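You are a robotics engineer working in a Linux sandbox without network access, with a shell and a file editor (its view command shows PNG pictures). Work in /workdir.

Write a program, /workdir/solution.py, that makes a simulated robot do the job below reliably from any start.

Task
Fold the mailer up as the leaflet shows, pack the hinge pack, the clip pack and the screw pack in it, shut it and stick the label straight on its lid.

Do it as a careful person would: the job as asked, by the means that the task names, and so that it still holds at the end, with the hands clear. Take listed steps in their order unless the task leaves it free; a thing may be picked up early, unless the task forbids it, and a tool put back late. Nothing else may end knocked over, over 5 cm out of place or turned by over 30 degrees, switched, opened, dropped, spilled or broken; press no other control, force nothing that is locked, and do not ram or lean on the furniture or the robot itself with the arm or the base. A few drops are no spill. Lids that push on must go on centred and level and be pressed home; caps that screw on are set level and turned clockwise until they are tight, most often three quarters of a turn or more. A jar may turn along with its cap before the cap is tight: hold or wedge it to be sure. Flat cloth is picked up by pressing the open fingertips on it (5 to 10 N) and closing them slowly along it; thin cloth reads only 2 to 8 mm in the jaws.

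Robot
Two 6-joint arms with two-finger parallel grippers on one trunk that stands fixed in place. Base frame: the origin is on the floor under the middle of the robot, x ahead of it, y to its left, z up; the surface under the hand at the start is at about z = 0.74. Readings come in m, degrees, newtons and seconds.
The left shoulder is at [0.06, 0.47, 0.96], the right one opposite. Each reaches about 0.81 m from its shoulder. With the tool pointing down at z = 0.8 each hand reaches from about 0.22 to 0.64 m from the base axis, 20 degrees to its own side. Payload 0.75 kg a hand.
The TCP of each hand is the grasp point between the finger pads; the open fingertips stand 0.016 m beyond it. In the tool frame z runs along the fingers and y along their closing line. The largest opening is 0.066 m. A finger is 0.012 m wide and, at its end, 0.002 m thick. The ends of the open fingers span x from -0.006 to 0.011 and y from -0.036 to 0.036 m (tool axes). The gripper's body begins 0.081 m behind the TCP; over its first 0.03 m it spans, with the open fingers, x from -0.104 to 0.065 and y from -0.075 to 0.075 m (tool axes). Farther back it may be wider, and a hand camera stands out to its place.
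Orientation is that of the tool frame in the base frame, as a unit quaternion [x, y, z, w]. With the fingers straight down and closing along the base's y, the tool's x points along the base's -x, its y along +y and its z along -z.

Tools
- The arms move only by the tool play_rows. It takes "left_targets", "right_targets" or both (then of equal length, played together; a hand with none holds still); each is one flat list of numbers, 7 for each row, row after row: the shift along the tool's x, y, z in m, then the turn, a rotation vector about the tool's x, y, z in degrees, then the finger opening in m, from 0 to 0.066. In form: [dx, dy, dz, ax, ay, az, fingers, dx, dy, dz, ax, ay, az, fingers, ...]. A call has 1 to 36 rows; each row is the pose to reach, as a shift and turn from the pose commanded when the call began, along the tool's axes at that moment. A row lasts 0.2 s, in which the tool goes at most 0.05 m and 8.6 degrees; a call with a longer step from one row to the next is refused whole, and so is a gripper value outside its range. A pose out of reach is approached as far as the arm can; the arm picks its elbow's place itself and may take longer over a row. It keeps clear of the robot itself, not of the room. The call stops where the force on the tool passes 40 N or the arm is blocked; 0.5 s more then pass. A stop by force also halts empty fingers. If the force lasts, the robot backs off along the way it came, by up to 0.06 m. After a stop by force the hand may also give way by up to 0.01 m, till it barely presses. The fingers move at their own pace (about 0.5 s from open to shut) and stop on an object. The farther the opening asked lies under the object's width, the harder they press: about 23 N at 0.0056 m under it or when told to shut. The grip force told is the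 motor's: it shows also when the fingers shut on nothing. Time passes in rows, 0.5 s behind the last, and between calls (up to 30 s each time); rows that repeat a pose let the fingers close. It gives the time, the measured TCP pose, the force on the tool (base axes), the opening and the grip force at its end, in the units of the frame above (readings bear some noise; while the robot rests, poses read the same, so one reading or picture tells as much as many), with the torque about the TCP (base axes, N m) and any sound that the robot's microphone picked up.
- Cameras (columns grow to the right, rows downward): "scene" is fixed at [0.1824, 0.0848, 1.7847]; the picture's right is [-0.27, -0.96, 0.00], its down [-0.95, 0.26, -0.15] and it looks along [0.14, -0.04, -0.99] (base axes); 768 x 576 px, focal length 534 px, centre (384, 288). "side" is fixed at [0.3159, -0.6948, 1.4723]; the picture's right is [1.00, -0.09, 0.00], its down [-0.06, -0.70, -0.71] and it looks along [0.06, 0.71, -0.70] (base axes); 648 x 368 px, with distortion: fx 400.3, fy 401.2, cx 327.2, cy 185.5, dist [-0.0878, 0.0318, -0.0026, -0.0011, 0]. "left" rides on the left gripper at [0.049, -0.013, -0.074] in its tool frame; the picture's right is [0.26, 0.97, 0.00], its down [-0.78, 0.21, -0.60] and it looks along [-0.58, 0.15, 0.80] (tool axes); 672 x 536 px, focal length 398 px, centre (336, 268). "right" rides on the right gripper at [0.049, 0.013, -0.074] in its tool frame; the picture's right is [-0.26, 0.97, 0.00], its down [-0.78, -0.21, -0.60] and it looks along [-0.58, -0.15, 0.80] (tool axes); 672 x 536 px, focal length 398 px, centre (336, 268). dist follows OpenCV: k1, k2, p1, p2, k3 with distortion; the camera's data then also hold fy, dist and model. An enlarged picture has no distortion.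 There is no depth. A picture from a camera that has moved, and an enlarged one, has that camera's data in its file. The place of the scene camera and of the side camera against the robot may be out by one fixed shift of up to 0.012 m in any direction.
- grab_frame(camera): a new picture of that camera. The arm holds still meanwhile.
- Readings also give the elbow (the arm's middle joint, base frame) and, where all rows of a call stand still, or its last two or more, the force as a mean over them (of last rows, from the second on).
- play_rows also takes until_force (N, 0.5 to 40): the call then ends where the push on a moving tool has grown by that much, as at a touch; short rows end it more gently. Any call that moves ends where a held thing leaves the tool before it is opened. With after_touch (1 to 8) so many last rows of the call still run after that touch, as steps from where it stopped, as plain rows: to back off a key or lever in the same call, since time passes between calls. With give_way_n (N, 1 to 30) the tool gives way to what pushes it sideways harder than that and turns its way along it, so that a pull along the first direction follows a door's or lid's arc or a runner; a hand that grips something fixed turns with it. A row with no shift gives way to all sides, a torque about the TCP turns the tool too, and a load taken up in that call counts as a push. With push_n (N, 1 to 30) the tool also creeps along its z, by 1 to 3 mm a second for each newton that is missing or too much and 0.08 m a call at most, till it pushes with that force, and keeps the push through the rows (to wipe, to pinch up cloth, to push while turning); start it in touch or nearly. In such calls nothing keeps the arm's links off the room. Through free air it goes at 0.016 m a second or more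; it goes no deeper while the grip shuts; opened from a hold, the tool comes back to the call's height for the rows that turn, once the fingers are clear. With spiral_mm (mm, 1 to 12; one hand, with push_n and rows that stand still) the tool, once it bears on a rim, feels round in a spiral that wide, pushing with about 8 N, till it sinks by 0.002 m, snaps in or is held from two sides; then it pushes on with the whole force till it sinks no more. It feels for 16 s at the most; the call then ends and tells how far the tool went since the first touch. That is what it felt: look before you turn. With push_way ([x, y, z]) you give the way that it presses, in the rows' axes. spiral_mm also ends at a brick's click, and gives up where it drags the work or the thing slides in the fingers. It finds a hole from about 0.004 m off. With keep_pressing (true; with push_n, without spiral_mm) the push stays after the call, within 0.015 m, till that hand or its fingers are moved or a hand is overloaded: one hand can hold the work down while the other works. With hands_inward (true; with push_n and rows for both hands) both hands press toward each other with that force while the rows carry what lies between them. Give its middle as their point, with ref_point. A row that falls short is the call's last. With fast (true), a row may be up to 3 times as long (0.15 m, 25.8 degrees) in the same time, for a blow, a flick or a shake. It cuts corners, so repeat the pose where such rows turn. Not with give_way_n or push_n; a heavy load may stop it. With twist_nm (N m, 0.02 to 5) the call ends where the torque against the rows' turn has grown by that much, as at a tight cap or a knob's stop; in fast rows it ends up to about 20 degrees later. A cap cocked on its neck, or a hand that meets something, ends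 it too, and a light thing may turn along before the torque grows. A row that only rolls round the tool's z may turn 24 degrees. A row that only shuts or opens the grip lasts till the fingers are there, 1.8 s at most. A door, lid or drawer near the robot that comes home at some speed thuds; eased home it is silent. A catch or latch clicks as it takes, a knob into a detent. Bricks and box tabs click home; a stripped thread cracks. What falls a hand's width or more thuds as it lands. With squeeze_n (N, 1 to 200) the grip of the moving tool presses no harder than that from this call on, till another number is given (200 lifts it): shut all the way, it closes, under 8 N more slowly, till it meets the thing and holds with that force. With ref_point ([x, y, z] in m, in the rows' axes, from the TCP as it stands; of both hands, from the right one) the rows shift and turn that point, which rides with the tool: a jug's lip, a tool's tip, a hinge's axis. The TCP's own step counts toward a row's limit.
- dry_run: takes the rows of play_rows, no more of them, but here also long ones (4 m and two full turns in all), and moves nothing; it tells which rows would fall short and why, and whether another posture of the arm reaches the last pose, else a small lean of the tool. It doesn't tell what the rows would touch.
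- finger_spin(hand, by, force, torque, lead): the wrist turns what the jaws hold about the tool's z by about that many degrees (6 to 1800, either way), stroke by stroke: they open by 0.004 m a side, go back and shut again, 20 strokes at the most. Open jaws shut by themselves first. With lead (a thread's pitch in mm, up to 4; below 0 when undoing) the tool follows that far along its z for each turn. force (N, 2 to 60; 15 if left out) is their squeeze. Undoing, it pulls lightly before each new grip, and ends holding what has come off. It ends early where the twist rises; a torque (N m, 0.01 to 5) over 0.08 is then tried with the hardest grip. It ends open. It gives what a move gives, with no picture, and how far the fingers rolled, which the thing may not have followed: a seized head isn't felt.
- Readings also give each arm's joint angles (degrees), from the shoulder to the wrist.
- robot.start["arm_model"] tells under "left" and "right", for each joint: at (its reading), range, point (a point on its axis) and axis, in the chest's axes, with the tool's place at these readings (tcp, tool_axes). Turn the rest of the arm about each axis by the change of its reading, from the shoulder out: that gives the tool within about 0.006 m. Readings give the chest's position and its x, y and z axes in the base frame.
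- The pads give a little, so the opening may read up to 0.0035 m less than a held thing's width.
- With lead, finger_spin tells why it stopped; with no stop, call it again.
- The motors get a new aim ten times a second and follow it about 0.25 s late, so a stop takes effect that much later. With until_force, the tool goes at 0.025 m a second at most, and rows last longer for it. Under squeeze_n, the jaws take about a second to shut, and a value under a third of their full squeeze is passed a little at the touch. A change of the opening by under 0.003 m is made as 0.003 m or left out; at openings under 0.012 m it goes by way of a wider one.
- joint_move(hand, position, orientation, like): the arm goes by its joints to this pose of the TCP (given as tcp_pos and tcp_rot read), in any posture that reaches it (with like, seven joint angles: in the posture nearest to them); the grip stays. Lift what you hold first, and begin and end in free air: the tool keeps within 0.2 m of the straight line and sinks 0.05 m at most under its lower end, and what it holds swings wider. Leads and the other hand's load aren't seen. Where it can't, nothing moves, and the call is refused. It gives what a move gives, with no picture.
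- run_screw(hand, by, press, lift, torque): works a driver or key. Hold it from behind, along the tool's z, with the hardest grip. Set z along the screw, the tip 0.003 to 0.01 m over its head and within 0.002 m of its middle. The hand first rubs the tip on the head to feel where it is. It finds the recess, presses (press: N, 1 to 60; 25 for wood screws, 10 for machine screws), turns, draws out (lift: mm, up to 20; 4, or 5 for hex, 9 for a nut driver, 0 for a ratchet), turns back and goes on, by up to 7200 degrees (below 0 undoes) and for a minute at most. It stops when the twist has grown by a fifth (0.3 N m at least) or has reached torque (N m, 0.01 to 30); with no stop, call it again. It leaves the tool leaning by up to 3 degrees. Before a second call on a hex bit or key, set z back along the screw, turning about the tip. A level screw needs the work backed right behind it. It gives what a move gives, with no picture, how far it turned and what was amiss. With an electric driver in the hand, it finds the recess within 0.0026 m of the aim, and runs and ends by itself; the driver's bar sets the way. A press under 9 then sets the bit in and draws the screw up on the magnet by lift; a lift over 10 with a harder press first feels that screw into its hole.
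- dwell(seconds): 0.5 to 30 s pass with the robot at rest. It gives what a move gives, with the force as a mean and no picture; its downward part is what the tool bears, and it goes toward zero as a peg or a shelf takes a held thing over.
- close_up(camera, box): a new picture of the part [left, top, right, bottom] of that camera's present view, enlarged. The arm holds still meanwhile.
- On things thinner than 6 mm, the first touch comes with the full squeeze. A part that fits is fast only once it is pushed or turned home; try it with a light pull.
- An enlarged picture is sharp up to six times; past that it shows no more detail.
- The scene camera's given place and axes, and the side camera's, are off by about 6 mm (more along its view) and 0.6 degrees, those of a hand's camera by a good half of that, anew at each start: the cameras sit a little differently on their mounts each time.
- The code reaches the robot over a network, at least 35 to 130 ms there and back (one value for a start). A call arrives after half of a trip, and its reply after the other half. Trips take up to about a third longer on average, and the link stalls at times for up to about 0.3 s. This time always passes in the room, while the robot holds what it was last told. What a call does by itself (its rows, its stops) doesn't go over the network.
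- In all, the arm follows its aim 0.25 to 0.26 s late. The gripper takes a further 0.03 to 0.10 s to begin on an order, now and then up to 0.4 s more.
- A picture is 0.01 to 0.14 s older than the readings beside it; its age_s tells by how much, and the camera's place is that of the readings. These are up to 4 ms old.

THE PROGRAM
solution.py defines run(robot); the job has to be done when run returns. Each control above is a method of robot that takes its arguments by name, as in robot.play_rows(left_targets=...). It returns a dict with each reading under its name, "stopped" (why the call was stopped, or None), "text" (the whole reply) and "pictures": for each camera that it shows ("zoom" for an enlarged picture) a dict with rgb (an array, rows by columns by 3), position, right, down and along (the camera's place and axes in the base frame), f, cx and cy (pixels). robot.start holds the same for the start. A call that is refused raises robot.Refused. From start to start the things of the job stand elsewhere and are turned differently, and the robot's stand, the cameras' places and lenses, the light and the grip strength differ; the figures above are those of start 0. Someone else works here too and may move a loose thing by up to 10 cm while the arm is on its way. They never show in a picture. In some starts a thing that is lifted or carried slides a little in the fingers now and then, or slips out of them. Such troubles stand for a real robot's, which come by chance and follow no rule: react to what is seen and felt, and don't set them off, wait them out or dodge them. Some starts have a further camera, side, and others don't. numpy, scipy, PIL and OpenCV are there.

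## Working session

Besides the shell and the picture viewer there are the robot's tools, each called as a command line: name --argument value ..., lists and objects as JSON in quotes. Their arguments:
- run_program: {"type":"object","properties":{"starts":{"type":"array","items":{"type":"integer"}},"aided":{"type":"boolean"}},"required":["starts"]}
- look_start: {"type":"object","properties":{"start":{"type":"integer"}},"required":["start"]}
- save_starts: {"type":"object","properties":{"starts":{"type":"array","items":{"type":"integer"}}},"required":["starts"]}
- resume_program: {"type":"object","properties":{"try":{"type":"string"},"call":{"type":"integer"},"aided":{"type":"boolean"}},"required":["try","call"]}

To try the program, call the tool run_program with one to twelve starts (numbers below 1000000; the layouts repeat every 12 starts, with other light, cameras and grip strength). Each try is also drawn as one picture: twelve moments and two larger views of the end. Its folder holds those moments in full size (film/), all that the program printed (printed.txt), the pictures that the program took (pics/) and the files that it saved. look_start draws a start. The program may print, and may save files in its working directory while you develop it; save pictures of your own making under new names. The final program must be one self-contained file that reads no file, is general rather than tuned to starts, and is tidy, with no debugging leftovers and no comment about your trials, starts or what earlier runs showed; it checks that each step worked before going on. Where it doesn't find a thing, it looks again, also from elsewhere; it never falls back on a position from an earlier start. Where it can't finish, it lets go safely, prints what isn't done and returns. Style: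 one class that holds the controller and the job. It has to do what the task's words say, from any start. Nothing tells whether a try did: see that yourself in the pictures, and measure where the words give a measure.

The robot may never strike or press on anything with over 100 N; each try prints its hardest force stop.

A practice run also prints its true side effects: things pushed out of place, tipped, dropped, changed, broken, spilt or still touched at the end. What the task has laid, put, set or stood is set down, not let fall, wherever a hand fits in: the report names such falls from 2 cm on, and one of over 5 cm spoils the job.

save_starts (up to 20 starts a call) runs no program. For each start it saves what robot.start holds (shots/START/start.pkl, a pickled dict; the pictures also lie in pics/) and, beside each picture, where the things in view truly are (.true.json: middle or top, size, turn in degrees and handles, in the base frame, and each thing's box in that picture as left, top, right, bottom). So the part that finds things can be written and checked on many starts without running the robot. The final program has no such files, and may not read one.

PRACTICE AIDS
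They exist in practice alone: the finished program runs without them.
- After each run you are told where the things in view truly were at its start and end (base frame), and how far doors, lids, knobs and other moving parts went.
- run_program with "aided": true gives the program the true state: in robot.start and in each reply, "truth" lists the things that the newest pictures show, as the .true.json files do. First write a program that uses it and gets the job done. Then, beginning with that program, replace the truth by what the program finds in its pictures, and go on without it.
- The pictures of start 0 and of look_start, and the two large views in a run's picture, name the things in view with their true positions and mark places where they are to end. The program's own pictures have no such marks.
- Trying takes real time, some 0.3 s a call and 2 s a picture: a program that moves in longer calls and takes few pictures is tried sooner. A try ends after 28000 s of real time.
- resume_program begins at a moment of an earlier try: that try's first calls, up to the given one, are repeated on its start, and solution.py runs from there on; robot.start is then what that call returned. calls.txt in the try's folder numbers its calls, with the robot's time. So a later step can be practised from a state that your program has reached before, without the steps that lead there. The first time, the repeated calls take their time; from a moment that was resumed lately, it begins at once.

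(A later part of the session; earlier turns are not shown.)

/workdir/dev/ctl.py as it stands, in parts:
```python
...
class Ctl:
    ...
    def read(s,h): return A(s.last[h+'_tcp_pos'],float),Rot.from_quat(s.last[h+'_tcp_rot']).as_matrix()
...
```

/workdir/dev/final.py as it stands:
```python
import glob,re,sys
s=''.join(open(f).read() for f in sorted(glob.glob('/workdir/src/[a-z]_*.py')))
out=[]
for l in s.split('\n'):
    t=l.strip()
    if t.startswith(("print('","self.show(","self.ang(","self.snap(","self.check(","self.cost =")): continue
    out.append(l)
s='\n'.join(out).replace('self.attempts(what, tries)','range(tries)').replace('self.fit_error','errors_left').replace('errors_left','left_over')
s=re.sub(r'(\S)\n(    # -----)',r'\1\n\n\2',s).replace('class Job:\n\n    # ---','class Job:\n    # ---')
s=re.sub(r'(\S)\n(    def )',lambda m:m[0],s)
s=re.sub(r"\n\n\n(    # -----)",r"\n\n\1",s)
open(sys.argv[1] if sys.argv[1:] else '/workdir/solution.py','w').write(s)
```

```bash
cd /workdir && awk '/# ------/{n++} n==6||n==9' tmp/final.py; python3 -m pyflakes tmp/final.py 2>&1 | head
```

```text
    # ------------------------------------------------------------------ the walls
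    def lift_back(self, attempt):
        """Gets a finger under the left wing and turns lid and back wall up like a page."""
        if attempt == 2 or not self.folds["wing", -1]:
            self.press(22, right=(A([70, 180, 3.0]), pointing(170, 60)))
            beyond = self.crank("left", *posed("left", (132.7, 180, 0), 180, 82, 90), 45, 34, 4.5, 1.3)
            self.folds["wing", -1] = 14
            self.release("right")
            if beyond > 5.5:        # a wing that keeps too much of its fold would be in the side wall's way
                place, tool = posed("left", (120, 175, 6), 180, 80)
                self.fly(left=(place + 45 * UP, tool, 0))
                self.go("left", (place + 18 * UP,), (place, None, None, -2 * UP), *[(None,)] * 20, step=6)
                self.release("left")
        self.press(22, right=(A([25, -16, 6.0]), pointing(110, 55), 66))
        place, tool = self.stroke("left", "back", PAGE, 0)[:2]
        self.slip_under("left", place + [-3, 0, -9], tool, 26)
        self.fold("left", "back", PAGE, 0, 88)
        self.back_off("left")
        self.release("right")

    def crease_back(self, attempt):
        """Pushes the raised lid over from behind, so that the back wall is left standing."""
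        self.press(22 - attempt, right=(*BACK_HOLD, 66))
        if self.folds["back"] < 66:
            self.push_over("left", "back", BACK, 128, 7)
        self.push_over("left", "back", BACK_LOW, 151 + 2 * min(attempt, 2), 8)
        self.release("right")

    def raise_front(self):
        """Lifts the front wall by its edge if it lies flat, and pushes it over so that it is left standing."""
        self.press(22, right=(A([71, 22, 3.0]), pointing(174, 45, 93)))
        if self.folds["front"] < 15:
            self.crank("left", *posed("left", (-57, -109, 0), 90, 79, 90), 55, 45, 6.5, 2.4, A([0.1, 0, 0]))
            self.folds["front"] = 22
        start = max(24, self.folds["front"] - 7)
        place, tool = self.stroke("left", "front", FRONT, start)[:2]
        self.fly(left=(place + [0, -13, 45], tool, 66))
        self.go("left", (place + [0, -13, 0],), step=15)
        self.settle("left")
        self.go("left", (place,), step=5)
        self.fold("left", "front", FRONT, start, 152 + 4 * (start > 66))
        self.go("left", (self.aim("left")[0] + [0, -5, 50],))
        self.release("right", up=15)

    def fold_ears(self, h, attempt):
        """Pushes the ears of one end in, low down where their walls give least."""
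        for name in EARS:
            ear = name, SIDE[h]
            if self.folds[ear] <= 72:
                self.push_over(h, ear, EARS[name], 149 + 4 * attempt, 10 if self.folds[ear] > 10 else 24, 8)

    def nudge_back(self, h):
        """Pushes the back wall upright again; folding an ear leans it outward."""
        stops = [self.stroke(h, "back", BACK_LOW, angle, 0.5) for angle in range(62, 101, 4)]
        place, tool = stops[0][:2]
        self.fly(**{h: (place - 60 * tool[:, 2], tool, 0)})
        self.go(h, *stops, (None,), (None,), step=15)
        self.go(h, *[(*stop[:3], 0 * UP) for stop in stops[-3::-2]], step=15)
        self.back_off(h)
        self.folds["back"] = 87.0

    def nudge_front(self, h):
        """Astride the front wall, pushes it in till its ear stands on the floor and then draws it a little back.

        Leaning outward it would lift its ear into the way of a side's top; leaning inward it would be in the way."""
        place, tool = posed(h, (40, spot(self.folds, "front", 0, -109)[1], 44), 90, 88, 90)
        self.fly(**{h: (place + 40 * UP, tool, 30)})
        self.go(h, (place + 20 * UP,))
        self.settle(h, within=2.5)
        self.go(h, (place,), ([place[0], -32, 44], None, None, [0, 0.3, 0]), (None,), (None,), step=5)
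        place[1] = self.pose(h)[0][1] - 30
        self.go(h, (place + [0, 6, 0], None, None, 0 * UP), step=12)
        self.swing(h, [(place + [0, y, 0],) for y in (4, 2, 0)], within=0.8, most=2)
        self.go(h, (place + [0, 12, 0], None, None, 0 * UP), (place + [0, 12, 45],))
        self.folds["front"] = 88.5

    def clear_wing(self, h):
        """Presses a bent wing flat between the fingers and leans the lid back, out of the rising side's way."""
        def stop(angle, before=0, short=0):
            place, tool = posed(h, (74, -before, 96), 192, 25)
            lean = turn("x", angle - 90)
            return lean @ (place - short * tool[:, 2]) + [0, 54, 1.5], lean @ tool

        back = self.folds["back"]
        self.fly(**{h: (*stop(back, 16, 90), 66)})
        self.go(h, stop(back, 16), (*stop(back), 42), (None, None, 0), (None,), step=15, squeeze_n=20)
        self.go(h, stop(72), step=6)
        self.call("dwell", seconds=9)
        self.go(h, (None, None, 60), (None,), stop(72, 10, 90))

    def side_stops(self, h, keys):
        """The stops of a stroke across a side's creases."""
        stops = []
        for x, z, pitch, opening, push_x, push_z in keys:
            place, tool = posed(h, (x, -17, z), 180, pitch, -90)
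            tool = turn("x", 5) @ tool
            stops.append((place + opening / 2 * tool[:, 1] * np.sign(SIDE[h] * tool[0, 1]), tool, opening,
                          A([SIDE[h] * push_x, 0, push_z])))
        return stops

    def clear_of_feeder(self, start, place, tool):
        """The first place for the mailer, from there leftward, where the right hand in that pose clears the feeder."""
        for where in start + np.outer(range(0, 81, 10), [0, 1]):
            if clearance((self.room - [*where, self.table]) @ turn("z", -90), place, tool, 66) > 24:
                break
        return where

    def side_turn(self, h):
        """How far the three creases of a side have turned its inner wall."""
        return sum(self.folds[key] for key in side_folds(SIDE[h], SIDE_STATES[0]))

    def raise_side(self, h, attempt):
        """Gets a finger under a side, stands it up and turns its top over the ears, so that both creases are set."""
        outer, top, _ = side_folds(SIDE[h], SIDE_STATES[0])
        in_the_way = self.folds["wing", SIDE[h]] > min(18, 2.3 * (89 - self.folds["back"]))
        if not self.locked and (in_the_way or attempt):
            self.clear_wing(h)
        if self.side_turn(h) < 22:
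            self.crank(h, *posed(h, (212.7, -8, 0), 180, 82, -90), 59, 45, 4 + min(attempt, 2) / 2, 1.1)
        self.slip_under(h, *self.stroke(h, outer, OUTER, 0)[:2], 30)
        self.go(h, *[self.stroke(h, outer, OUTER, angle) for angle in range(5, 91, 5)])
        self.folds[outer] = 90
        for angles in ((0, 12, 24, 36), (46, 56, 66, 76, 86)):
            self.swing(h, [self.stroke(h, top, TOP, angle) for angle in angles])
        self.call("dwell", seconds=5)
        self.go(h, *[self.stroke(h, top, TOP, angle, 0) for angle in (70, 45)])
        self.go(h, (self.aim(h)[0] + [20 * SIDE[h], 0, 50],), step=15)
        self.folds.update(side_folds(SIDE[h], (50, 42, 18)))

    def roll_side(self, h, again):
        """Turns the inner wall over and down, and pinches it to the outer wall till its tabs are over the slots."""
        tip = spot(self.folds, ("inner", SIDE[h]), 212.7 * SIDE[h], 0)
        stops = self.side_stops(h, (ROLL_LOW if again and abs(tip[0]) < 100 else ROLL_HIGH) + ROLL)
        self.fly(**{h: stops[0][:3]})
        self.go(h, *stops[1:-4], step=7)
        self.go(h, *stops[-4:], step=4)
        for stop in self.side_stops(h, PINCH):
            self.go(h, stop, (None,), squeeze_n=20)
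        self.go(h, (None, None, 0), (None,), squeeze_n=5)
        for force in (16, 23, 29):      # the fingers drag the inner wall down
            self.go(h, (None, None, 0, -force * UP), *[(None,)] * 5)
            if self.clicks >= 2 or self.lag(h)[2] < -6:
                break
        self.go(h, (None, None, None, 0 * UP), (None,), (None, None, 30), (None,), (self.aim(h)[0] + 70 * UP,))
        self.folds.update({(name, SIDE[h]): 90.0 for name in ("front ear", "back ear", "outer", "top", "inner")})

    def lock_side(self, h, force):
        """Presses on a rolled wall so that its tabs click into the floor."""
        place, tool = posed(h, (93, -14, 60), 180, 80, -90)
        self.fly(**{h: (place + 22 * UP, turn("x", 5) @ tool, 0)})
        self.go(h, (place + 10 * UP,))
        self.settle(h, within=1.2)
        self.go(h, (place,), (place - 2 * UP, None, None, -force * UP), *[(None,)] * 4, step=4)
        self.release(h, up=60)

    def close_side(self, h, attempt):
        """Rolls a raised side over the ears and locks it; if its two tabs weren't heard, it is pressed once more."""
        standing = self.folds["outer", SIDE[h]] > 80
        self.locked.discard(SIDE[h])
        if not standing:
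            self.clicks = 0
            for wall, nudge in (("back", self.nudge_back), ("front", self.nudge_front)):
                if not self.locked or self.folds[wall] <= 84:
                    nudge(h)
            self.roll_side(h, attempt > 0)
        self.lock_side(h, 20 if standing else 15)
        if standing or self.clicks >= 2:
            self.locked.add(SIDE[h])
            self.press_top(h)       # this takes the tabs all the way into their slots
            self.release(h)

    # ------------------------------------------------------------------ the label
    def seek_label(self, view):
        """Where a view best shows a white label on a dark feeder, its free end towards the robot; as a label pose."""
        colours, grid = self.plan_view(view, self.table + FEEDER_HEIGHT, 2.5)
        white = np.log(cv2.morphologyEx(colours.min(2), cv2.MORPH_CLOSE, np.ones((5, 5), np.uint8)) + 15)
        shown = colours.any(2)
        white = cv2.copyMakeBorder(np.where(shown, white, np.median(white[shown])), *[45] * 4, cv2.BORDER_REPLICATE)
        near = np.uint8((abs(grid - [470, -380]) < [190, 200]).all(-1))     # within the right hand's reach
        offsets, best = np.moveaxis(np.mgrid[-45:46, -45:46], 0, -1) * 2.5, (-np.inf,)
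        for yaw in range(-175, 0, 5):
            x, y = np.moveaxis(offsets @ turn("z", yaw)[:2, :2], -1, 0)
            label = (abs(x) < 28) & (abs(y) < 41)
            parts = [(abs(x - beside) < 11) & (abs(y - 25) < 38) for beside in (44, -44)]
            parts.append((abs(x) < 50) & (abs(y - 68) < 22))
            light, *dark = (cv2.matchTemplate(white, np.float32(part / part.sum()), cv2.TM_CCORR)
                            for part in (label, *parts))
            _, score, _, (j, i) = cv2.minMaxLoc(light - np.max(dark, 0), near)
            best = max(best, (score, *grid[i, j], yaw))
        return A([*best[1:3], self.table + FEEDER_HEIGHT, best[3], 0, 0])

    @staticmethod
    def label_axes(pose):
        return turn("z", pose[3]) @ turn("x", -pose[4]) @ turn("y", pose[5])

    def fit_label(self, view, guess, spread, start=-50):
        """Fits the label's pose (base place, yaw, dip, roll) to its outline beyond `start`; None if it isn't there."""
        scale = view.f / norm(guess[:3] - view.place)
        white = np.log(cv2.morphologyEx(view.soft[..., 2], cv2.MORPH_CLOSE,
                                        np.ones((2 * int(1.5 * scale) + 3,) * 2, np.uint8)) + 15)
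        rim, out = LABEL_RIM[LABEL_RIM[:, 1] > start], LABEL_OUT[LABEL_RIM[:, 1] > start]

        def misfit(pose):
            error = ((view.pixel(pose[:3] + rim @ self.label_axes(pose).T) - at) * normal).sum(1)[fall > 0.1]
            return np.r_[np.arcsinh(error / (reach / 6)), (pose - guess) / spread]

        pose = guess
        for reach in np.maximum(3, scale * A([14, 10, 5, 2, 1])):
            axes = self.label_axes(pose)
            at, normal, fall = view.edges(white, pose[:3] + rim @ axes.T,
                                          np.cross(UP, out) @ axes.T, out @ axes.T, reach)
            pose = least_squares(misfit, pose, max_nfev=20).x
        return pose if (abs(misfit(pose)[:-6]) < 1.7).sum() > 0.55 * len(rim) else None

    def label_on_feeder(self, view):
        pose = self.seek_label(view)
        return self.fit_label(view if view.hand else self.scene_view(pose[:3], 260), pose, A([8, 8, 0.5, 8, 0.5, 0.5]))

    def find_label(self):
        """The label's pose on its feeder, by the scene camera or else by the right hand's from several places."""
        for view in self.looks("right", (400, -570), (300, -360)):
            pose = self.label_on_feeder(view)
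            if pose is not None:
                return pose
        raise Trouble("the label is not on its feeder")

    def take_label(self, h):
        """Grips the label by the end that stands out over its feeder and peels it off.

        The jaws come on from the inner side, and more steeply where the wrist would else meet the arm's own foot."""
        def grasp(x, y, z, opening=None):
            axes = turn("z", pose[3] - self.yaw)
            return self.local(pose[:3]) + axes @ [x, y, z], axes @ pointing(90, pitch, 90), opening

        pose = self.find_label()
        for pitch in range(28, 53, 4):
            wrists = [self.world(place - 216 * tool[:, 2]) for place, tool, _ in (grasp(-25, -50, 0), grasp(0, -29, 0))]
            if norm(A(wrists)[:, :2] - [60, -470]).min() > 128:
                break
        self.rebend(h, -1)
        self.fly(**{h: grasp(-25, -50, 44, 66)})
        self.settle(h, within=2)
        pose = self.fit_label(self.hand_view(h), pose, A([8, 8, 8, 3, 3, 3]))
        if pose is None:
            raise Trouble("the hand's camera does not show the label")
        self.go(h, grasp(-54, -32, 36, 30), grasp(-54, -30, 2), step=14)
        self.settle(h, within=1.5)
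        self.go(h, grasp(0, -29, 2), step=9)
        self.settle(h, within=1.2)
        self.go(h, (None, None, 0), (None,), (None,), squeeze_n=15)
        self.go(h, *[grasp(0, y, z) for y, z in ((-26, 12), (-20, 30), (-13, 60), (-13, 95))], step=6)

    def aim_label(self, h):
        """Holds the label over its place on the lid, steering by the scene camera."""
        place, yaw, bias = LABEL_PLACE + [0, -16, 50], 0, np.zeros(3)
        self.fly(**{h: (place + 30 * UP, pointing(90, 28, 90))})
        for _ in range(5):
            self.go(h, (place, pointing(90 + yaw, 28, 90)), step=12)
            self.settle(h)
            self.fit(self.scene_view(self.world([0, 0, 30]), 420))
            tip, tool = self.pose(h)
            guess = np.r_[self.world(tip + 23 * tool[:, 2] - 2.5 * UP) + bias, self.yaw + yaw, 35, 0]
            pose = self.fit_label(self.scene_view(guess[:3], 240), guess, A([8, 8, 1, 5, 1, 1]), -12)
            if pose is None:
                if self.label_on_feeder(self.scene_view()) is not None:
                    raise Trouble("the label has stayed on its feeder")
                continue
            far = self.local(pose[:3] + 42.5 * self.label_axes(pose)[:, 1])
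            miss, askew = (LABEL_PLACE + [0, 41, 0] - far) * [1, 1, 0], wrap(self.yaw - pose[3])
            if norm(miss) < 2 and abs(askew) < 0.8:
                return
            bias += pose[:3] - guess[:3]
            place, yaw = (far + miss + turn("z", askew) @ (tip - far)) * [1, 1, 0] + place * UP, yaw + askew

    def lay_label(self, h):
        """Lays the label down from its far edge on; the other hand holds it there while the finger is drawn out."""
        over = self.aim(h)[0] * [1, 1, 0] + LABEL_PLACE * UP
        self.go(h, *[(over + [0, y, z],) for y, z in ((0, 37), (-4, 30), (-8.5, 21), (-11, 12), (-12, 6))], step=3)
        self.press(8, **{OTHER[h]: (LABEL_PLACE + [0, 18, 3], pointing(90 + 90 * SIDE[OTHER[h]], 62))})
        self.go(h, (None, None, 7), (None,), (over + [0, -22, 8],), step=3)
        self.go(h, (over + [0, -34, 12],), step=5)
        self.go(h, (over + [25, -34, 30],), (over + [60, -22, 80],), step=15)
        self.release(OTHER[h], up=70)

    def dab_label(self, h):
        """Presses the label down all over; rubbing would shift the mailer."""
        tool = pointing(90, 84)
        self.fly(**{h: (LABEL_PLACE + [0, 34, 30], tool, 0)})
        for opening, places in ((0, (34, 11, -11, -34)), (44, (-35, -12, 12, 35))):
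            for y in places:
                above = LABEL_PLACE + [0, y, 12]
                self.go(h, (above, tool, opening), (None,), step=12)
                self.settle(h, within=2.5)
                self.go(h, (above - 12 * UP,), (None, None, None, -11 * UP), *[(None,)] * 5,
                        (None, None, None, 0 * UP), (above,), step=6)
        self.go(h, (above + 50 * UP,))

    def labelled(self):
        """Whether the label lies straight on the lid, clear of its edges."""
        guess = np.r_[self.world(LABEL_PLACE), self.yaw, 0, 0]
        pose = self.fit_label(self.scene_view(guess[:3], 240), guess, A([8, 8, 0.5, 5, 1, 1]))
        if pose is None:
            return False
        return abs(wrap(pose[3] - self.yaw)) < 4 and abs(self.local(pose[:3])[1] - LABEL_PLACE[1]) < 9

    def stick_label(self):
        self.take_label("right")
        self.aim_label("right")
        self.lay_label("right")
python3.13: No module named pyflakes
```

```bash
cd /workdir && python3 dev/final.py && cmp solution.py tmp/final.py && cp -r src tmp/src_144 && cp solution.py tmp/final_144.py && python3 -c "import ast;ast.parse(open('solution.py').read())"
```

```text
(no output)
```

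run_program --starts '[203,204,205,206,207,208,209,210,211,212,213,214]'

```text
start 203: the program ran to its end; ended at 1297 s after 703 calls; force stops 0; side effects: none; picture: runs/144_start203/film.png
truly, at the start (base frame, m): mailer middle [0.342, 0.01, 0.741], turned -81.0 degrees; hinge pack middle [0.405, 0.234, 0.748], turned 148.0 degrees; mailer inside top [0.346, 0.011, 0.743], turned -81.0 degrees; clip pack middle [0.309, 0.279, 0.748], turned -4.0 degrees; screw pack middle [0.574, 0.427, 0.748], turned 124.0 degrees; label middle [0.455, -0.427, 0.815], turned -66.0 degrees; mailer right outer wall middle [0.362, -0.114, 0.741], turned to -0.0 degrees (shut 90.0, open 0.0); mailer right wall top middle [0.367, -0.145, 0.741], turned to 0.0 degrees (shut 90.0, open 0.0); mailer right front ear middle [0.282, -0.12, 0.741], turned to -0.0 degrees (shut 90.0, open 0.0); mailer right back ear middle [0.44, -0.094, 0.741], turned to 0.0 degrees (shut 90.0, open 0.0); mailer front wall middle [0.262, -0.003, 0.741], turned to -0.0 degrees (shut 90.0, open 0.0); mailer back wall middle [0.423, 0.023, 0.741], turned to -0.0 degrees (shut 90.0, open 0.0); mailer right inner wall middle [0.371, -0.175, 0.741], turned to 0.0 degrees (shut 90.0, open 0.0); mailer right lid wing middle [0.519, -0.07, 0.741], turned to 0.0 degrees (shut 90.0, open 0.0); mailer lid middle [0.502, 0.035, 0.741], turned to -0.0 degrees (shut 90.0, open 0.0); mailer left outer wall middle [0.322, 0.135, 0.741], turned to -0.0 degrees (shut 90.0, open 0.0)
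truly, at the end (base frame, m): mailer middle [0.388, 0.051, 0.741], turned -88.0 degrees; hinge pack middle [0.396, 0.003, 0.751], turned 2.0 degrees; mailer inside top [0.392, 0.051, 0.743], turned -88.0 degrees; clip pack middle [0.39, 0.103, 0.751], turned -178.0 degrees; screw pack middle [0.392, 0.054, 0.751], turned -177.0 degrees; label middle [0.388, 0.032, 0.796], turned -88.0 degrees; label feeder middle [0.492, -0.411, 0.777], turned -66.0 degrees; mailer left wall top middle [0.384, 0.146, 0.796], turned to 94.7 degrees (shut 90.0, open 0.0); mailer left front ear middle [0.354, 0.145, 0.768], turned to 89.5 degrees (shut 90.0, open 0.0); mailer left outer wall middle [0.384, 0.149, 0.769], turned to 89.5 degrees (shut 90.0, open 0.0); mailer left inner wall middle [0.384, 0.142, 0.769], turned to 84.5 degrees (shut 90.0, open 0.0); mailer left lid wing middle [0.385, 0.137, 0.774], turned to 92.8 degrees (shut 90.0, open 0.0); mailer left back ear middle [0.414, 0.147, 0.767], turned to 89.5 degrees (shut 90.0, open 0.0); mailer right wall top middle [0.392, -0.044, 0.796], turned to 93.0 degrees (shut 90.0, open 0.0); mailer lid middle [0.389, 0.051, 0.794], turned to 91.5 degrees (shut 90.0, open 0.0); mailer front wall middle [0.334, 0.049, 0.769], turned to 89.4 degrees (shut 90.0, open 0.0)
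truly, parts that move: mailer right outer wall turns from 90 (shut) to 0 (open) degrees: -0 at the start, -0.1 to 90.5 on the way, 89.5 at the end; mailer right wall top turns from 90 (shut) to 0 (open) degrees: 0 at the start, -0.8 to 98.9 on the way, 93 at the end; mailer right front ear turns from 90 (shut) to 0 (open) degrees: -0 at the start, -45.4 to 153.5 on the way, 89.5 at the end; mailer right back ear turns from 90 (shut) to 0 (open) degrees: 0 at the start, -27.7 to 157.2 on the way, 89.5 at the end; mailer front wall turns from 90 (shut) to 0 (open) degrees: -0 at the start, -0 to 151 on the way, 89.4 at the end; mailer back wall turns from 90 (shut) to 0 (open) degrees: -0 at the start, -0 to 141.7 on the way, 91.1 at the end; mailer right inner wall turns from 90 (shut) to 0 (open) degrees: 0 at the start, 0 to 109.4 on the way, 86.2 at the end; mailer right lid wing turns from 90 (shut) to 0 (open) degrees: 0 at the start, 0 to 170.7 on the way, 101.8 at the end
The mailer is folded, packed, shut and labelled.

start 204: the program ran to its end; ended at 1398 s after 753 calls; force stops 0; side effects: none; picture: runs/144_start204/film.png
truly, at the start (base frame, m): mailer middle [0.317, 0.055, 0.741], turned -78.0 degrees; hinge pack middle [0.272, 0.342, 0.748], turned -142.0 degrees; mailer inside top [0.321, 0.055, 0.743], turned -78.0 degrees; clip pack middle [0.572, 0.273, 0.748], turned -105.0 degrees; screw pack middle [0.392, 0.307, 0.748], turned 17.0 degrees; label middle [0.462, -0.352, 0.815], turned -79.0 degrees; mailer right outer wall middle [0.343, -0.069, 0.741], turned to -0.0 degrees (shut 90.0, open 0.0); mailer right wall top middle [0.35, -0.099, 0.741], turned to 0.0 degrees (shut 90.0, open 0.0); mailer right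 inner wall middle [0.356, -0.128, 0.741], turned to 0.0 degrees (shut 90.0, open 0.0); mailer right front ear middle [0.263, -0.078, 0.741], turned to -0.0 degrees (shut 90.0, open 0.0); mailer right back ear middle [0.42, -0.045, 0.741], turned to 0.0 degrees (shut 90.0, open 0.0); mailer front wall middle [0.238, 0.038, 0.741], turned to 0.0 degrees (shut 90.0, open 0.0); mailer back wall middle [0.397, 0.072, 0.741], turned to -0.0 degrees (shut 90.0, open 0.0); mailer right lid wing middle [0.498, -0.016, 0.741], turned to 0.0 degrees (shut 90.0, open 0.0); mailer left inner wall middle [0.278, 0.238, 0.741], turned to 0.0 degrees (shut 90.0, open 0.0); mailer left wall top middle [0.284, 0.208, 0.741], turned to 0.0 degrees (shut 90.0, open 0.0)
truly, at the end (base frame, m): mailer middle [0.383, 0.036, 0.741], turned -87.0 degrees; hinge pack middle [0.392, -0.012, 0.751], turned 3.0 degrees; mailer inside top [0.387, 0.037, 0.743], turned -87.0 degrees; clip pack middle [0.388, 0.088, 0.751], turned -179.0 degrees; screw pack middle [0.39, 0.041, 0.751], turned 3.0 degrees; label middle [0.383, 0.014, 0.796], turned -87.0 degrees; label feeder middle [0.501, -0.344, 0.777], turned -79.0 degrees; mailer left wall top middle [0.379, 0.131, 0.796], turned to 94.3 degrees (shut 90.0, open 0.0); mailer left front ear middle [0.348, 0.13, 0.768], turned to 89.5 degrees (shut 90.0, open 0.0); mailer left outer wall middle [0.379, 0.135, 0.769], turned to 89.5 degrees (shut 90.0, open 0.0); mailer left inner wall middle [0.379, 0.128, 0.769], turned to 84.9 degrees (shut 90.0, open 0.0); mailer left lid wing middle [0.38, 0.121, 0.774], turned to 97.5 degrees (shut 90.0, open 0.0); mailer left back ear middle [0.409, 0.133, 0.767], turned to 89.5 degrees (shut 90.0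, open 0.0); mailer right wall top middle [0.388, -0.059, 0.796], turned to 93.6 degrees (shut 90.0, open 0.0); mailer right front ear middle [0.357, -0.06, 0.768], turned to 89.5 degrees (shut 90.0, open 0.0); mailer right outer wall middle [0.388, -0.062, 0.769], turned to 89.5 degrees (shut 90.0, open 0.0)
truly, parts that move: mailer right outer wall turns from 90 (shut) to 0 (open) degrees: -0 at the start, -0 to 90.5 on the way, 89.5 at the end; mailer right wall top turns from 90 (shut) to 0 (open) degrees: 0 at the start, -0.6 to 98.3 on the way, 93.6 at the end; mailer right inner wall turns from 90 (shut) to 0 (open) degrees: 0 at the start, 0 to 108.8 on the way, 85.7 at the end; mailer right front ear turns from 90 (shut) to 0 (open) degrees: -0 at the start, -45 to 153.5 on the way, 89.5 at the end; mailer right back ear turns from 90 (shut) to 0 (open) degrees: 0 at the start, -27.8 to 159.5 on the way, 89.5 at the end; mailer front wall turns from 90 (shut) to 0 (open) degrees: 0 at the start, 0 to 150.9 on the way, 89.4 at the end; mailer back wall turns from 90 (shut) to 0 (open) degrees: -0 at the start, -0 to 147.7 on the way, 91 at the end; mailer right lid wing turns from 90 (shut) to 0 (open) degrees: 0 at the start, -1.2 to 172 on the way, 102.7 at the end
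Trouble with the clip pack: the clip pack is not in the fingers
The mailer is folded, packed, shut and labelled.

start 205: the program ran to its end; ended at 1565 s after 869 calls; force stops 1, the hardest at 40 N; side effects: none; picture: runs/144_start205/film.png
truly, at the start (base frame, m): mailer middle [0.378, -0.066, 0.741], turned -108.0 degrees; hinge pack middle [0.285, 0.295, 0.748], turned 98.0 degrees; mailer inside top [0.382, -0.067, 0.743], turned -108.0 degrees; clip pack middle [0.409, 0.444, 0.748], turned 17.0 degrees; screw pack middle [0.445, 0.286, 0.748], turned 161.0 degrees; label middle [0.438, -0.335, 0.815], turned -117.0 degrees; mailer front wall middle [0.301, -0.041, 0.741], turned to 0.0 degrees (shut 90.0, open 0.0); mailer back wall middle [0.456, -0.092, 0.741], turned to -0.0 degrees (shut 90.0, open 0.0); mailer left front ear middle [0.339, 0.071, 0.741], turned to -0.0 degrees (shut 90.0, open 0.0); mailer left outer wall middle [0.417, 0.054, 0.741], turned to -0.0 degrees (shut 90.0, open 0.0); mailer right front ear middle [0.265, -0.154, 0.741], turned to -0.0 degrees (shut 90.0, open 0.0); mailer right outer wall middle [0.339, -0.186, 0.741], turned to -0.0 degrees (shut 90.0, open 0.0); mailer left wall top middle [0.427, 0.083, 0.741], turned to 0.0 degrees (shut 90.0, open 0.0); mailer left back ear middle [0.491, 0.022, 0.741], turned to 0.0 degrees (shut 90.0, open 0.0); mailer right wall top middle [0.33, -0.215, 0.741], turned to 0.0 degrees (shut 90.0, open 0.0); mailer right back ear middle [0.418, -0.204, 0.741], turned to 0.0 degrees (shut 90.0, open 0.0)
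truly, at the end (base frame, m): mailer middle [0.391, 0.037, 0.741], turned -88.0 degrees; hinge pack middle [0.398, -0.009, 0.751], turned 3.0 degrees; mailer inside top [0.395, 0.038, 0.743], turned -88.0 degrees; clip pack middle [0.389, 0.092, 0.751], turned -178.0 degrees; screw pack middle [0.395, 0.044, 0.751], turned 3.0 degrees; label middle [0.391, 0.016, 0.796], turned -88.0 degrees; label feeder middle [0.474, -0.354, 0.777], turned -117.0 degrees; mailer left wall top middle [0.387, 0.132, 0.796], turned to 94.1 degrees (shut 90.0, open 0.0); mailer left front ear middle [0.356, 0.131, 0.768], turned to 89.5 degrees (shut 90.0, open 0.0); mailer left outer wall middle [0.387, 0.136, 0.769], turned to 89.5 degrees (shut 90.0, open 0.0); mailer left inner wall middle [0.387, 0.129, 0.769], turned to 85.1 degrees (shut 90.0, open 0.0); mailer left lid wing middle [0.388, 0.123, 0.774], turned to 94.0 degrees (shut 90.0, open 0.0); mailer left back ear middle [0.417, 0.134, 0.767], turned to 89.5 degrees (shut 90.0, open 0.0); mailer right wall top middle [0.395, -0.058, 0.796], turned to 94.0 degrees (shut 90.0, open 0.0); mailer right front ear middle [0.364, -0.059, 0.768], turned to 89.5 degrees (shut 90.0, open 0.0); mailer right outer wall middle [0.395, -0.061, 0.769], turned to 89.5 degrees (shut 90.0, open 0.0)
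truly, parts that move: mailer front wall turns from 90 (shut) to 0 (open) degrees: 0 at the start, 0 to 153.9 on the way, 89.4 at the end; mailer back wall turns from 90 (shut) to 0 (open) degrees: -0 at the start, -0 to 146 on the way, 91.1 at the end; mailer left front ear turns from 90 (shut) to 0 (open) degrees: -0 at the start, -55.6 to 158.5 on the way, 89.5 at the end; mailer left outer wall turns from 90 (shut) to 0 (open) degrees: -0 at the start, -4.3 to 93.6 on the way, 89.5 at the end; mailer right front ear turns from 90 (shut) to 0 (open) degrees: -0 at the start, -55.6 to 153.6 on the way, 89.5 at the end; mailer right outer wall turns from 90 (shut) to 0 (open) degrees: -0 at the start, -0 to 90.5 on the way, 89.5 at the end; mailer left wall top turns from 90 (shut) to 0 (open) degrees: 0 at the start, 0 to 98.6 on the way, 94.1 at the end; mailer left back ear turns from 90 (shut) to 0 (open) degrees: 0 at the start, -34.8 to 154.8 on the way, 89.5 at the end
Trouble with the left ears: a hand fell short of its way
Trouble with the left ears: stopped in row 6 (left hand): the force on the tool passed its limit at 40 N (the readings are from after the stop); the commanded pose is now the measured one
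The mailer is folded, packed, shut and labelled.

start 206: the program ran to its end; ended at 1369 s after 785 calls; force stops 0; side effects: none; picture: runs/144_start206/film.png
truly, at the start (base frame, m): mailer middle [0.362, 0.025, 0.741], turned -60.0 degrees; hinge pack middle [0.578, 0.421, 0.748], turned 56.0 degrees; mailer inside top [0.366, 0.027, 0.743], turned -60.0 degrees; clip pack middle [0.495, 0.289, 0.748], turned 142.0 degrees; screw pack middle [0.389, 0.27, 0.748], turned 108.0 degrees; label middle [0.368, -0.345, 0.815], turned -82.0 degrees; mailer front wall middle [0.292, -0.016, 0.741], turned to 0.0 degrees (shut 90.0, open 0.0); mailer left inner wall middle [0.269, 0.187, 0.741], turned to 0.0 degrees (shut 90.0, open 0.0); mailer left back ear middle [0.373, 0.168, 0.741], turned to 0.0 degrees (shut 90.0, open 0.0); mailer left wall top middle [0.284, 0.161, 0.741], turned to 0.0 degrees (shut 90.0, open 0.0); mailer right front ear middle [0.352, -0.118, 0.741], turned to -0.0 degrees (shut 90.0, open 0.0); mailer left outer wall middle [0.299, 0.134, 0.741], turned to -0.0 degrees (shut 90.0, open 0.0); mailer left lid wing middle [0.45, 0.199, 0.741], turned to 0.0 degrees (shut 90.0, open 0.0); mailer right outer wall middle [0.425, -0.084, 0.741], turned to -0.0 degrees (shut 90.0, open 0.0); mailer left front ear middle [0.234, 0.088, 0.741], turned to -0.0 degrees (shut 90.0, open 0.0); mailer right wall top middle [0.44, -0.111, 0.741], turned to 0.0 degrees (shut 90.0, open 0.0)
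truly, at the end (base frame, m): mailer middle [0.395, 0.034, 0.741], turned -88.0 degrees; hinge pack middle [0.401, -0.011, 0.751], turned 4.0 degrees; mailer inside top [0.399, 0.035, 0.743], turned -88.0 degrees; clip pack middle [0.394, 0.086, 0.751], turned 2.0 degrees; screw pack middle [0.401, 0.038, 0.751], turned 2.0 degrees; label middle [0.395, 0.016, 0.796], turned -88.0 degrees; label feeder middle [0.408, -0.34, 0.777], turned -82.0 degrees; mailer left wall top middle [0.391, 0.13, 0.796], turned to 94.7 degrees (shut 90.0, open 0.0); mailer left front ear middle [0.36, 0.128, 0.768], turned to 89.5 degrees (shut 90.0, open 0.0); mailer left outer wall middle [0.391, 0.133, 0.769], turned to 89.5 degrees (shut 90.0, open 0.0); mailer left inner wall middle [0.391, 0.126, 0.769], turned to 84.6 degrees (shut 90.0, open 0.0); mailer left lid wing middle [0.392, 0.12, 0.774], turned to 92.7 degrees (shut 90.0, open 0.0); mailer left back ear middle [0.421, 0.131, 0.767], turned to 89.5 degrees (shut 90.0, open 0.0); mailer right wall top middle [0.399, -0.061, 0.796], turned to 94.4 degrees (shut 90.0, open 0.0); mailer right front ear middle [0.368, -0.062, 0.768], turned to 89.5 degrees (shut 90.0, open 0.0); mailer right outer wall middle [0.399, -0.064, 0.769], turned to 89.5 degrees (shut 90.0, open 0.0)
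truly, parts that move: mailer front wall turns from 90 (shut) to 0 (open) degrees: 0 at the start, 0 to 149.9 on the way, 89.4 at the end; mailer left inner wall turns from 90 (shut) to 0 (open) degrees: 0 at the start, 0 to 101.5 on the way, 84.6 at the end; mailer left back ear turns from 90 (shut) to 0 (open) degrees: 0 at the start, -27.8 to 143.6 on the way, 89.5 at the end; mailer left wall top turns from 90 (shut) to 0 (open) degrees: 0 at the start, 0 to 98.5 on the way, 94.7 at the end; mailer right front ear turns from 90 (shut) to 0 (open) degrees: -0 at the start, -40.9 to 154.3 on the way, 89.5 at the end; mailer left outer wall turns from 90 (shut) to 0 (open) degrees: -0 at the start, -0 to 94 on the way, 89.5 at the end; mailer left lid wing turns from 90 (shut) to 0 (open) degrees: 0 at the start, -0.3 to 162.8 on the way, 92.7 at the end; mailer right outer wall turns from 90 (shut) to 0 (open) degrees: -0 at the start, -0 to 90.5 on the way, 89.5 at the end
The mailer is folded, packed, shut and labelled.

start 207: the program ran to its end; ended at 1279 s after 713 calls; force stops 0; side effects: none; picture: runs/144_start207/film.png
truly, at the start (base frame, m): mailer middle [0.374, 0.008, 0.741], turned -57.0 degrees; hinge pack middle [0.638, 0.41, 0.748], turned 112.0 degrees; mailer inside top [0.378, 0.01, 0.743], turned -57.0 degrees; clip pack middle [0.365, 0.407, 0.748], turned 64.0 degrees; screw pack middle [0.53, 0.456, 0.748], turned 45.0 degrees; label middle [0.515, -0.35, 0.815], turned -95.0 degrees; mailer front wall middle [0.306, -0.036, 0.741], turned to -0.0 degrees (shut 90.0, open 0.0); mailer left front ear middle [0.243, 0.064, 0.741], turned to -0.0 degrees (shut 90.0, open 0.0); mailer left outer wall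 middle [0.306, 0.114, 0.741], turned to -0.0 degrees (shut 90.0, open 0.0); mailer right front ear middle [0.371, -0.135, 0.741], turned to -0.0 degrees (shut 90.0, open 0.0); mailer left wall top middle [0.289, 0.14, 0.741], turned to 0.0 degrees (shut 90.0, open 0.0); mailer back wall middle [0.443, 0.053, 0.741], turned to -0.0 degrees (shut 90.0, open 0.0); mailer left inner wall middle [0.272, 0.165, 0.741], turned to 0.0 degrees (shut 90.0, open 0.0); mailer right outer wall middle [0.443, -0.097, 0.741], turned to -0.0 degrees (shut 90.0, open 0.0); mailer left back ear middle [0.377, 0.151, 0.741], turned to 0.0 degrees (shut 90.0, open 0.0); mailer right wall top middle [0.459, -0.123, 0.741], turned to 0.0 degrees (shut 90.0, open 0.0)
truly, at the end (base frame, m): mailer middle [0.389, 0.046, 0.741], turned -84.0 degrees; hinge pack middle [0.394, -0.002, 0.751], turned -175.0 degrees; mailer inside top [0.392, 0.046, 0.743], turned -84.0 degrees; clip pack middle [0.387, 0.097, 0.751], turned 5.0 degrees; screw pack middle [0.393, 0.049, 0.751], turned 6.0 degrees; label middle [0.392, 0.025, 0.796], turned -84.0 degrees; mailer left wall top middle [0.379, 0.141, 0.796], turned to 93.3 degrees (shut 90.0, open 0.0); label feeder middle [0.555, -0.354, 0.777], turned -95.0 degrees; mailer left front ear middle [0.349, 0.138, 0.768], turned to 89.5 degrees (shut 90.0, open 0.0); mailer left outer wall middle [0.379, 0.144, 0.769], turned to 89.5 degrees (shut 90.0, open 0.0); mailer left inner wall middle [0.38, 0.137, 0.769], turned to 85.9 degrees (shut 90.0, open 0.0); mailer left lid wing middle [0.381, 0.13, 0.774], turned to 96.0 degrees (shut 90.0, open 0.0); mailer left back ear middle [0.409, 0.143, 0.767], turned to 89.5 degrees (shut 90.0, open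 0.0); mailer right wall top middle [0.398, -0.049, 0.796], turned to 93.9 degrees (shut 90.0, open 0.0); mailer lid middle [0.389, 0.046, 0.794], turned to 91.4 degrees (shut 90.0, open 0.0); mailer right front ear middle [0.367, -0.052, 0.768], turned to 89.5 degrees (shut 90.0, open 0.0)
truly, parts that move: mailer front wall turns from 90 (shut) to 0 (open) degrees: -0 at the start, -0 to 150.4 on the way, 89.3 at the end; mailer left front ear turns from 90 (shut) to 0 (open) degrees: -0 at the start, -42.9 to 151.5 on the way, 89.5 at the end; mailer left outer wall turns from 90 (shut) to 0 (open) degrees: -0 at the start, -0 to 94 on the way, 89.5 at the end; mailer right front ear turns from 90 (shut) to 0 (open) degrees: -0 at the start, -42.9 to 167.9 on the way, 89.5 at the end; mailer left wall top turns from 90 (shut) to 0 (open) degrees: 0 at the start, 0 to 95.1 on the way, 93.3 at the end; mailer back wall turns from 90 (shut) to 0 (open) degrees: -0 at the start, -0 to 145.4 on the way, 91.1 at the end; mailer left inner wall turns from 90 (shut) to 0 (open) degrees: 0 at the start, 0 to 102.7 on the way, 85.9 at the end; mailer right outer wall turns from 90 (shut) to 0 (open) degrees: -0 at the start, -0 to 90.6 on the way, 89.5 at the end
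The mailer is folded, packed, shut and labelled.

start 208: the program ran to its end; ended at 1395 s after 813 calls; force stops 0; side effects: none; picture: runs/144_start208/film.png
truly, at the start (base frame, m): mailer middle [0.445, 0.052, 0.741], turned 132.0 degrees; hinge pack middle [0.326, 0.297, 0.748], turned 48.0 degrees; mailer inside top [0.442, 0.049, 0.743], turned 132.0 degrees; clip pack middle [0.466, 0.257, 0.748], turned -32.0 degrees; screw pack middle [0.52, 0.369, 0.748], turned -151.0 degrees; label middle [0.499, -0.4, 0.815], turned -89.0 degrees; mailer lid middle [0.324, -0.056, 0.741], turned to -0.0 degrees (shut 90.0, open 0.0); mailer back wall middle [0.384, -0.003, 0.741], turned to -0.0 degrees (shut 90.0, open 0.0); mailer left lid wing middle [0.395, -0.136, 0.741], turned to 0.0 degrees (shut 90.0, open 0.0); mailer right front ear middle [0.425, 0.194, 0.741], turned to -0.0 degrees (shut 90.0, open 0.0); mailer tuck flap middle [0.268, -0.107, 0.741], turned to -0.0 degrees (shut 90.0, open 0.0); mailer left back ear middle [0.464, -0.09, 0.741], turned to 0.0 degrees (shut 90.0, open 0.0); mailer right inner wall middle [0.32, 0.191, 0.741], turned to 0.0 degrees (shut 90.0, open 0.0); mailer right wall top middle [0.34, 0.169, 0.741], turned to 0.0 degrees (shut 90.0, open 0.0); mailer right lid wing middle [0.252, 0.023, 0.741], turned to 0.0 degrees (shut 90.0, open 0.0); mailer right outer wall middle [0.361, 0.146, 0.741], turned to -0.0 degrees (shut 90.0, open 0.0)
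truly, at the end (base frame, m): mailer middle [0.388, 0.043, 0.741], turned -89.0 degrees; hinge pack middle [0.393, -0.002, 0.751], turned -178.0 degrees; mailer inside top [0.392, 0.043, 0.743], turned -89.0 degrees; clip pack middle [0.39, 0.094, 0.751], turned -179.0 degrees; screw pack middle [0.394, 0.047, 0.751], turned -178.0 degrees; label middle [0.389, 0.021, 0.796], turned -89.0 degrees; label feeder middle [0.539, -0.399, 0.777], turned -89.0 degrees; mailer left wall top middle [0.386, 0.138, 0.796], turned to 93.0 degrees (shut 90.0, open 0.0); mailer left front ear middle [0.356, 0.138, 0.768], turned to 89.5 degrees (shut 90.0, open 0.0); mailer left outer wall middle [0.386, 0.142, 0.769], turned to 89.5 degrees (shut 90.0, open 0.0); mailer left inner wall middle [0.386, 0.134, 0.769], turned to 86.2 degrees (shut 90.0, open 0.0); mailer left lid wing middle [0.387, 0.129, 0.774], turned to 93.9 degrees (shut 90.0, open 0.0); mailer left back ear middle [0.416, 0.139, 0.767], turned to 89.5 degrees (shut 90.0, open 0.0); mailer right wall top middle [0.39, -0.052, 0.796], turned to 94.1 degrees (shut 90.0, open 0.0); mailer right front ear middle [0.359, -0.053, 0.768], turned to 89.5 degrees (shut 90.0, open 0.0); mailer right outer wall middle [0.39, -0.055, 0.769], turned to 89.5 degrees (shut 90.0, open 0.0)
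truly, parts that move: mailer lid turns from 90 (shut) to 0 (open) degrees: -0 at the start, -4.3 to 91.5 on the way, 91.5 at the end; mailer back wall turns from 90 (shut) to 0 (open) degrees: -0 at the start, -0.1 to 146.4 on the way, 91 at the end; mailer left lid wing turns from 90 (shut) to 0 (open) degrees: 0 at the start, -6.2 to 164.2 on the way, 93.9 at the end; mailer right front ear turns from 90 (shut) to 0 (open) degrees: -0 at the start, -33.3 to 153.8 on the way, 89.5 at the end; mailer tuck flap turns from 90 (shut) to 0 (open) degrees: -0 at the start, -0.3 to 114.1 on the way, 88 at the end; mailer left back ear turns from 90 (shut) to 0 (open) degrees: 0 at the start, -24 to 142.1 on the way, 89.5 at the end; mailer right inner wall turns from 90 (shut) to 0 (open) degrees: 0 at the start, 0 to 108.6 on the way, 85.2 at the end; mailer right wall top turns from 90 (shut) to 0 (open) degrees: 0 at the start, -0.8 to 99 on the way, 94.1 at the end
The mailer is folded, packed, shut and labelled.

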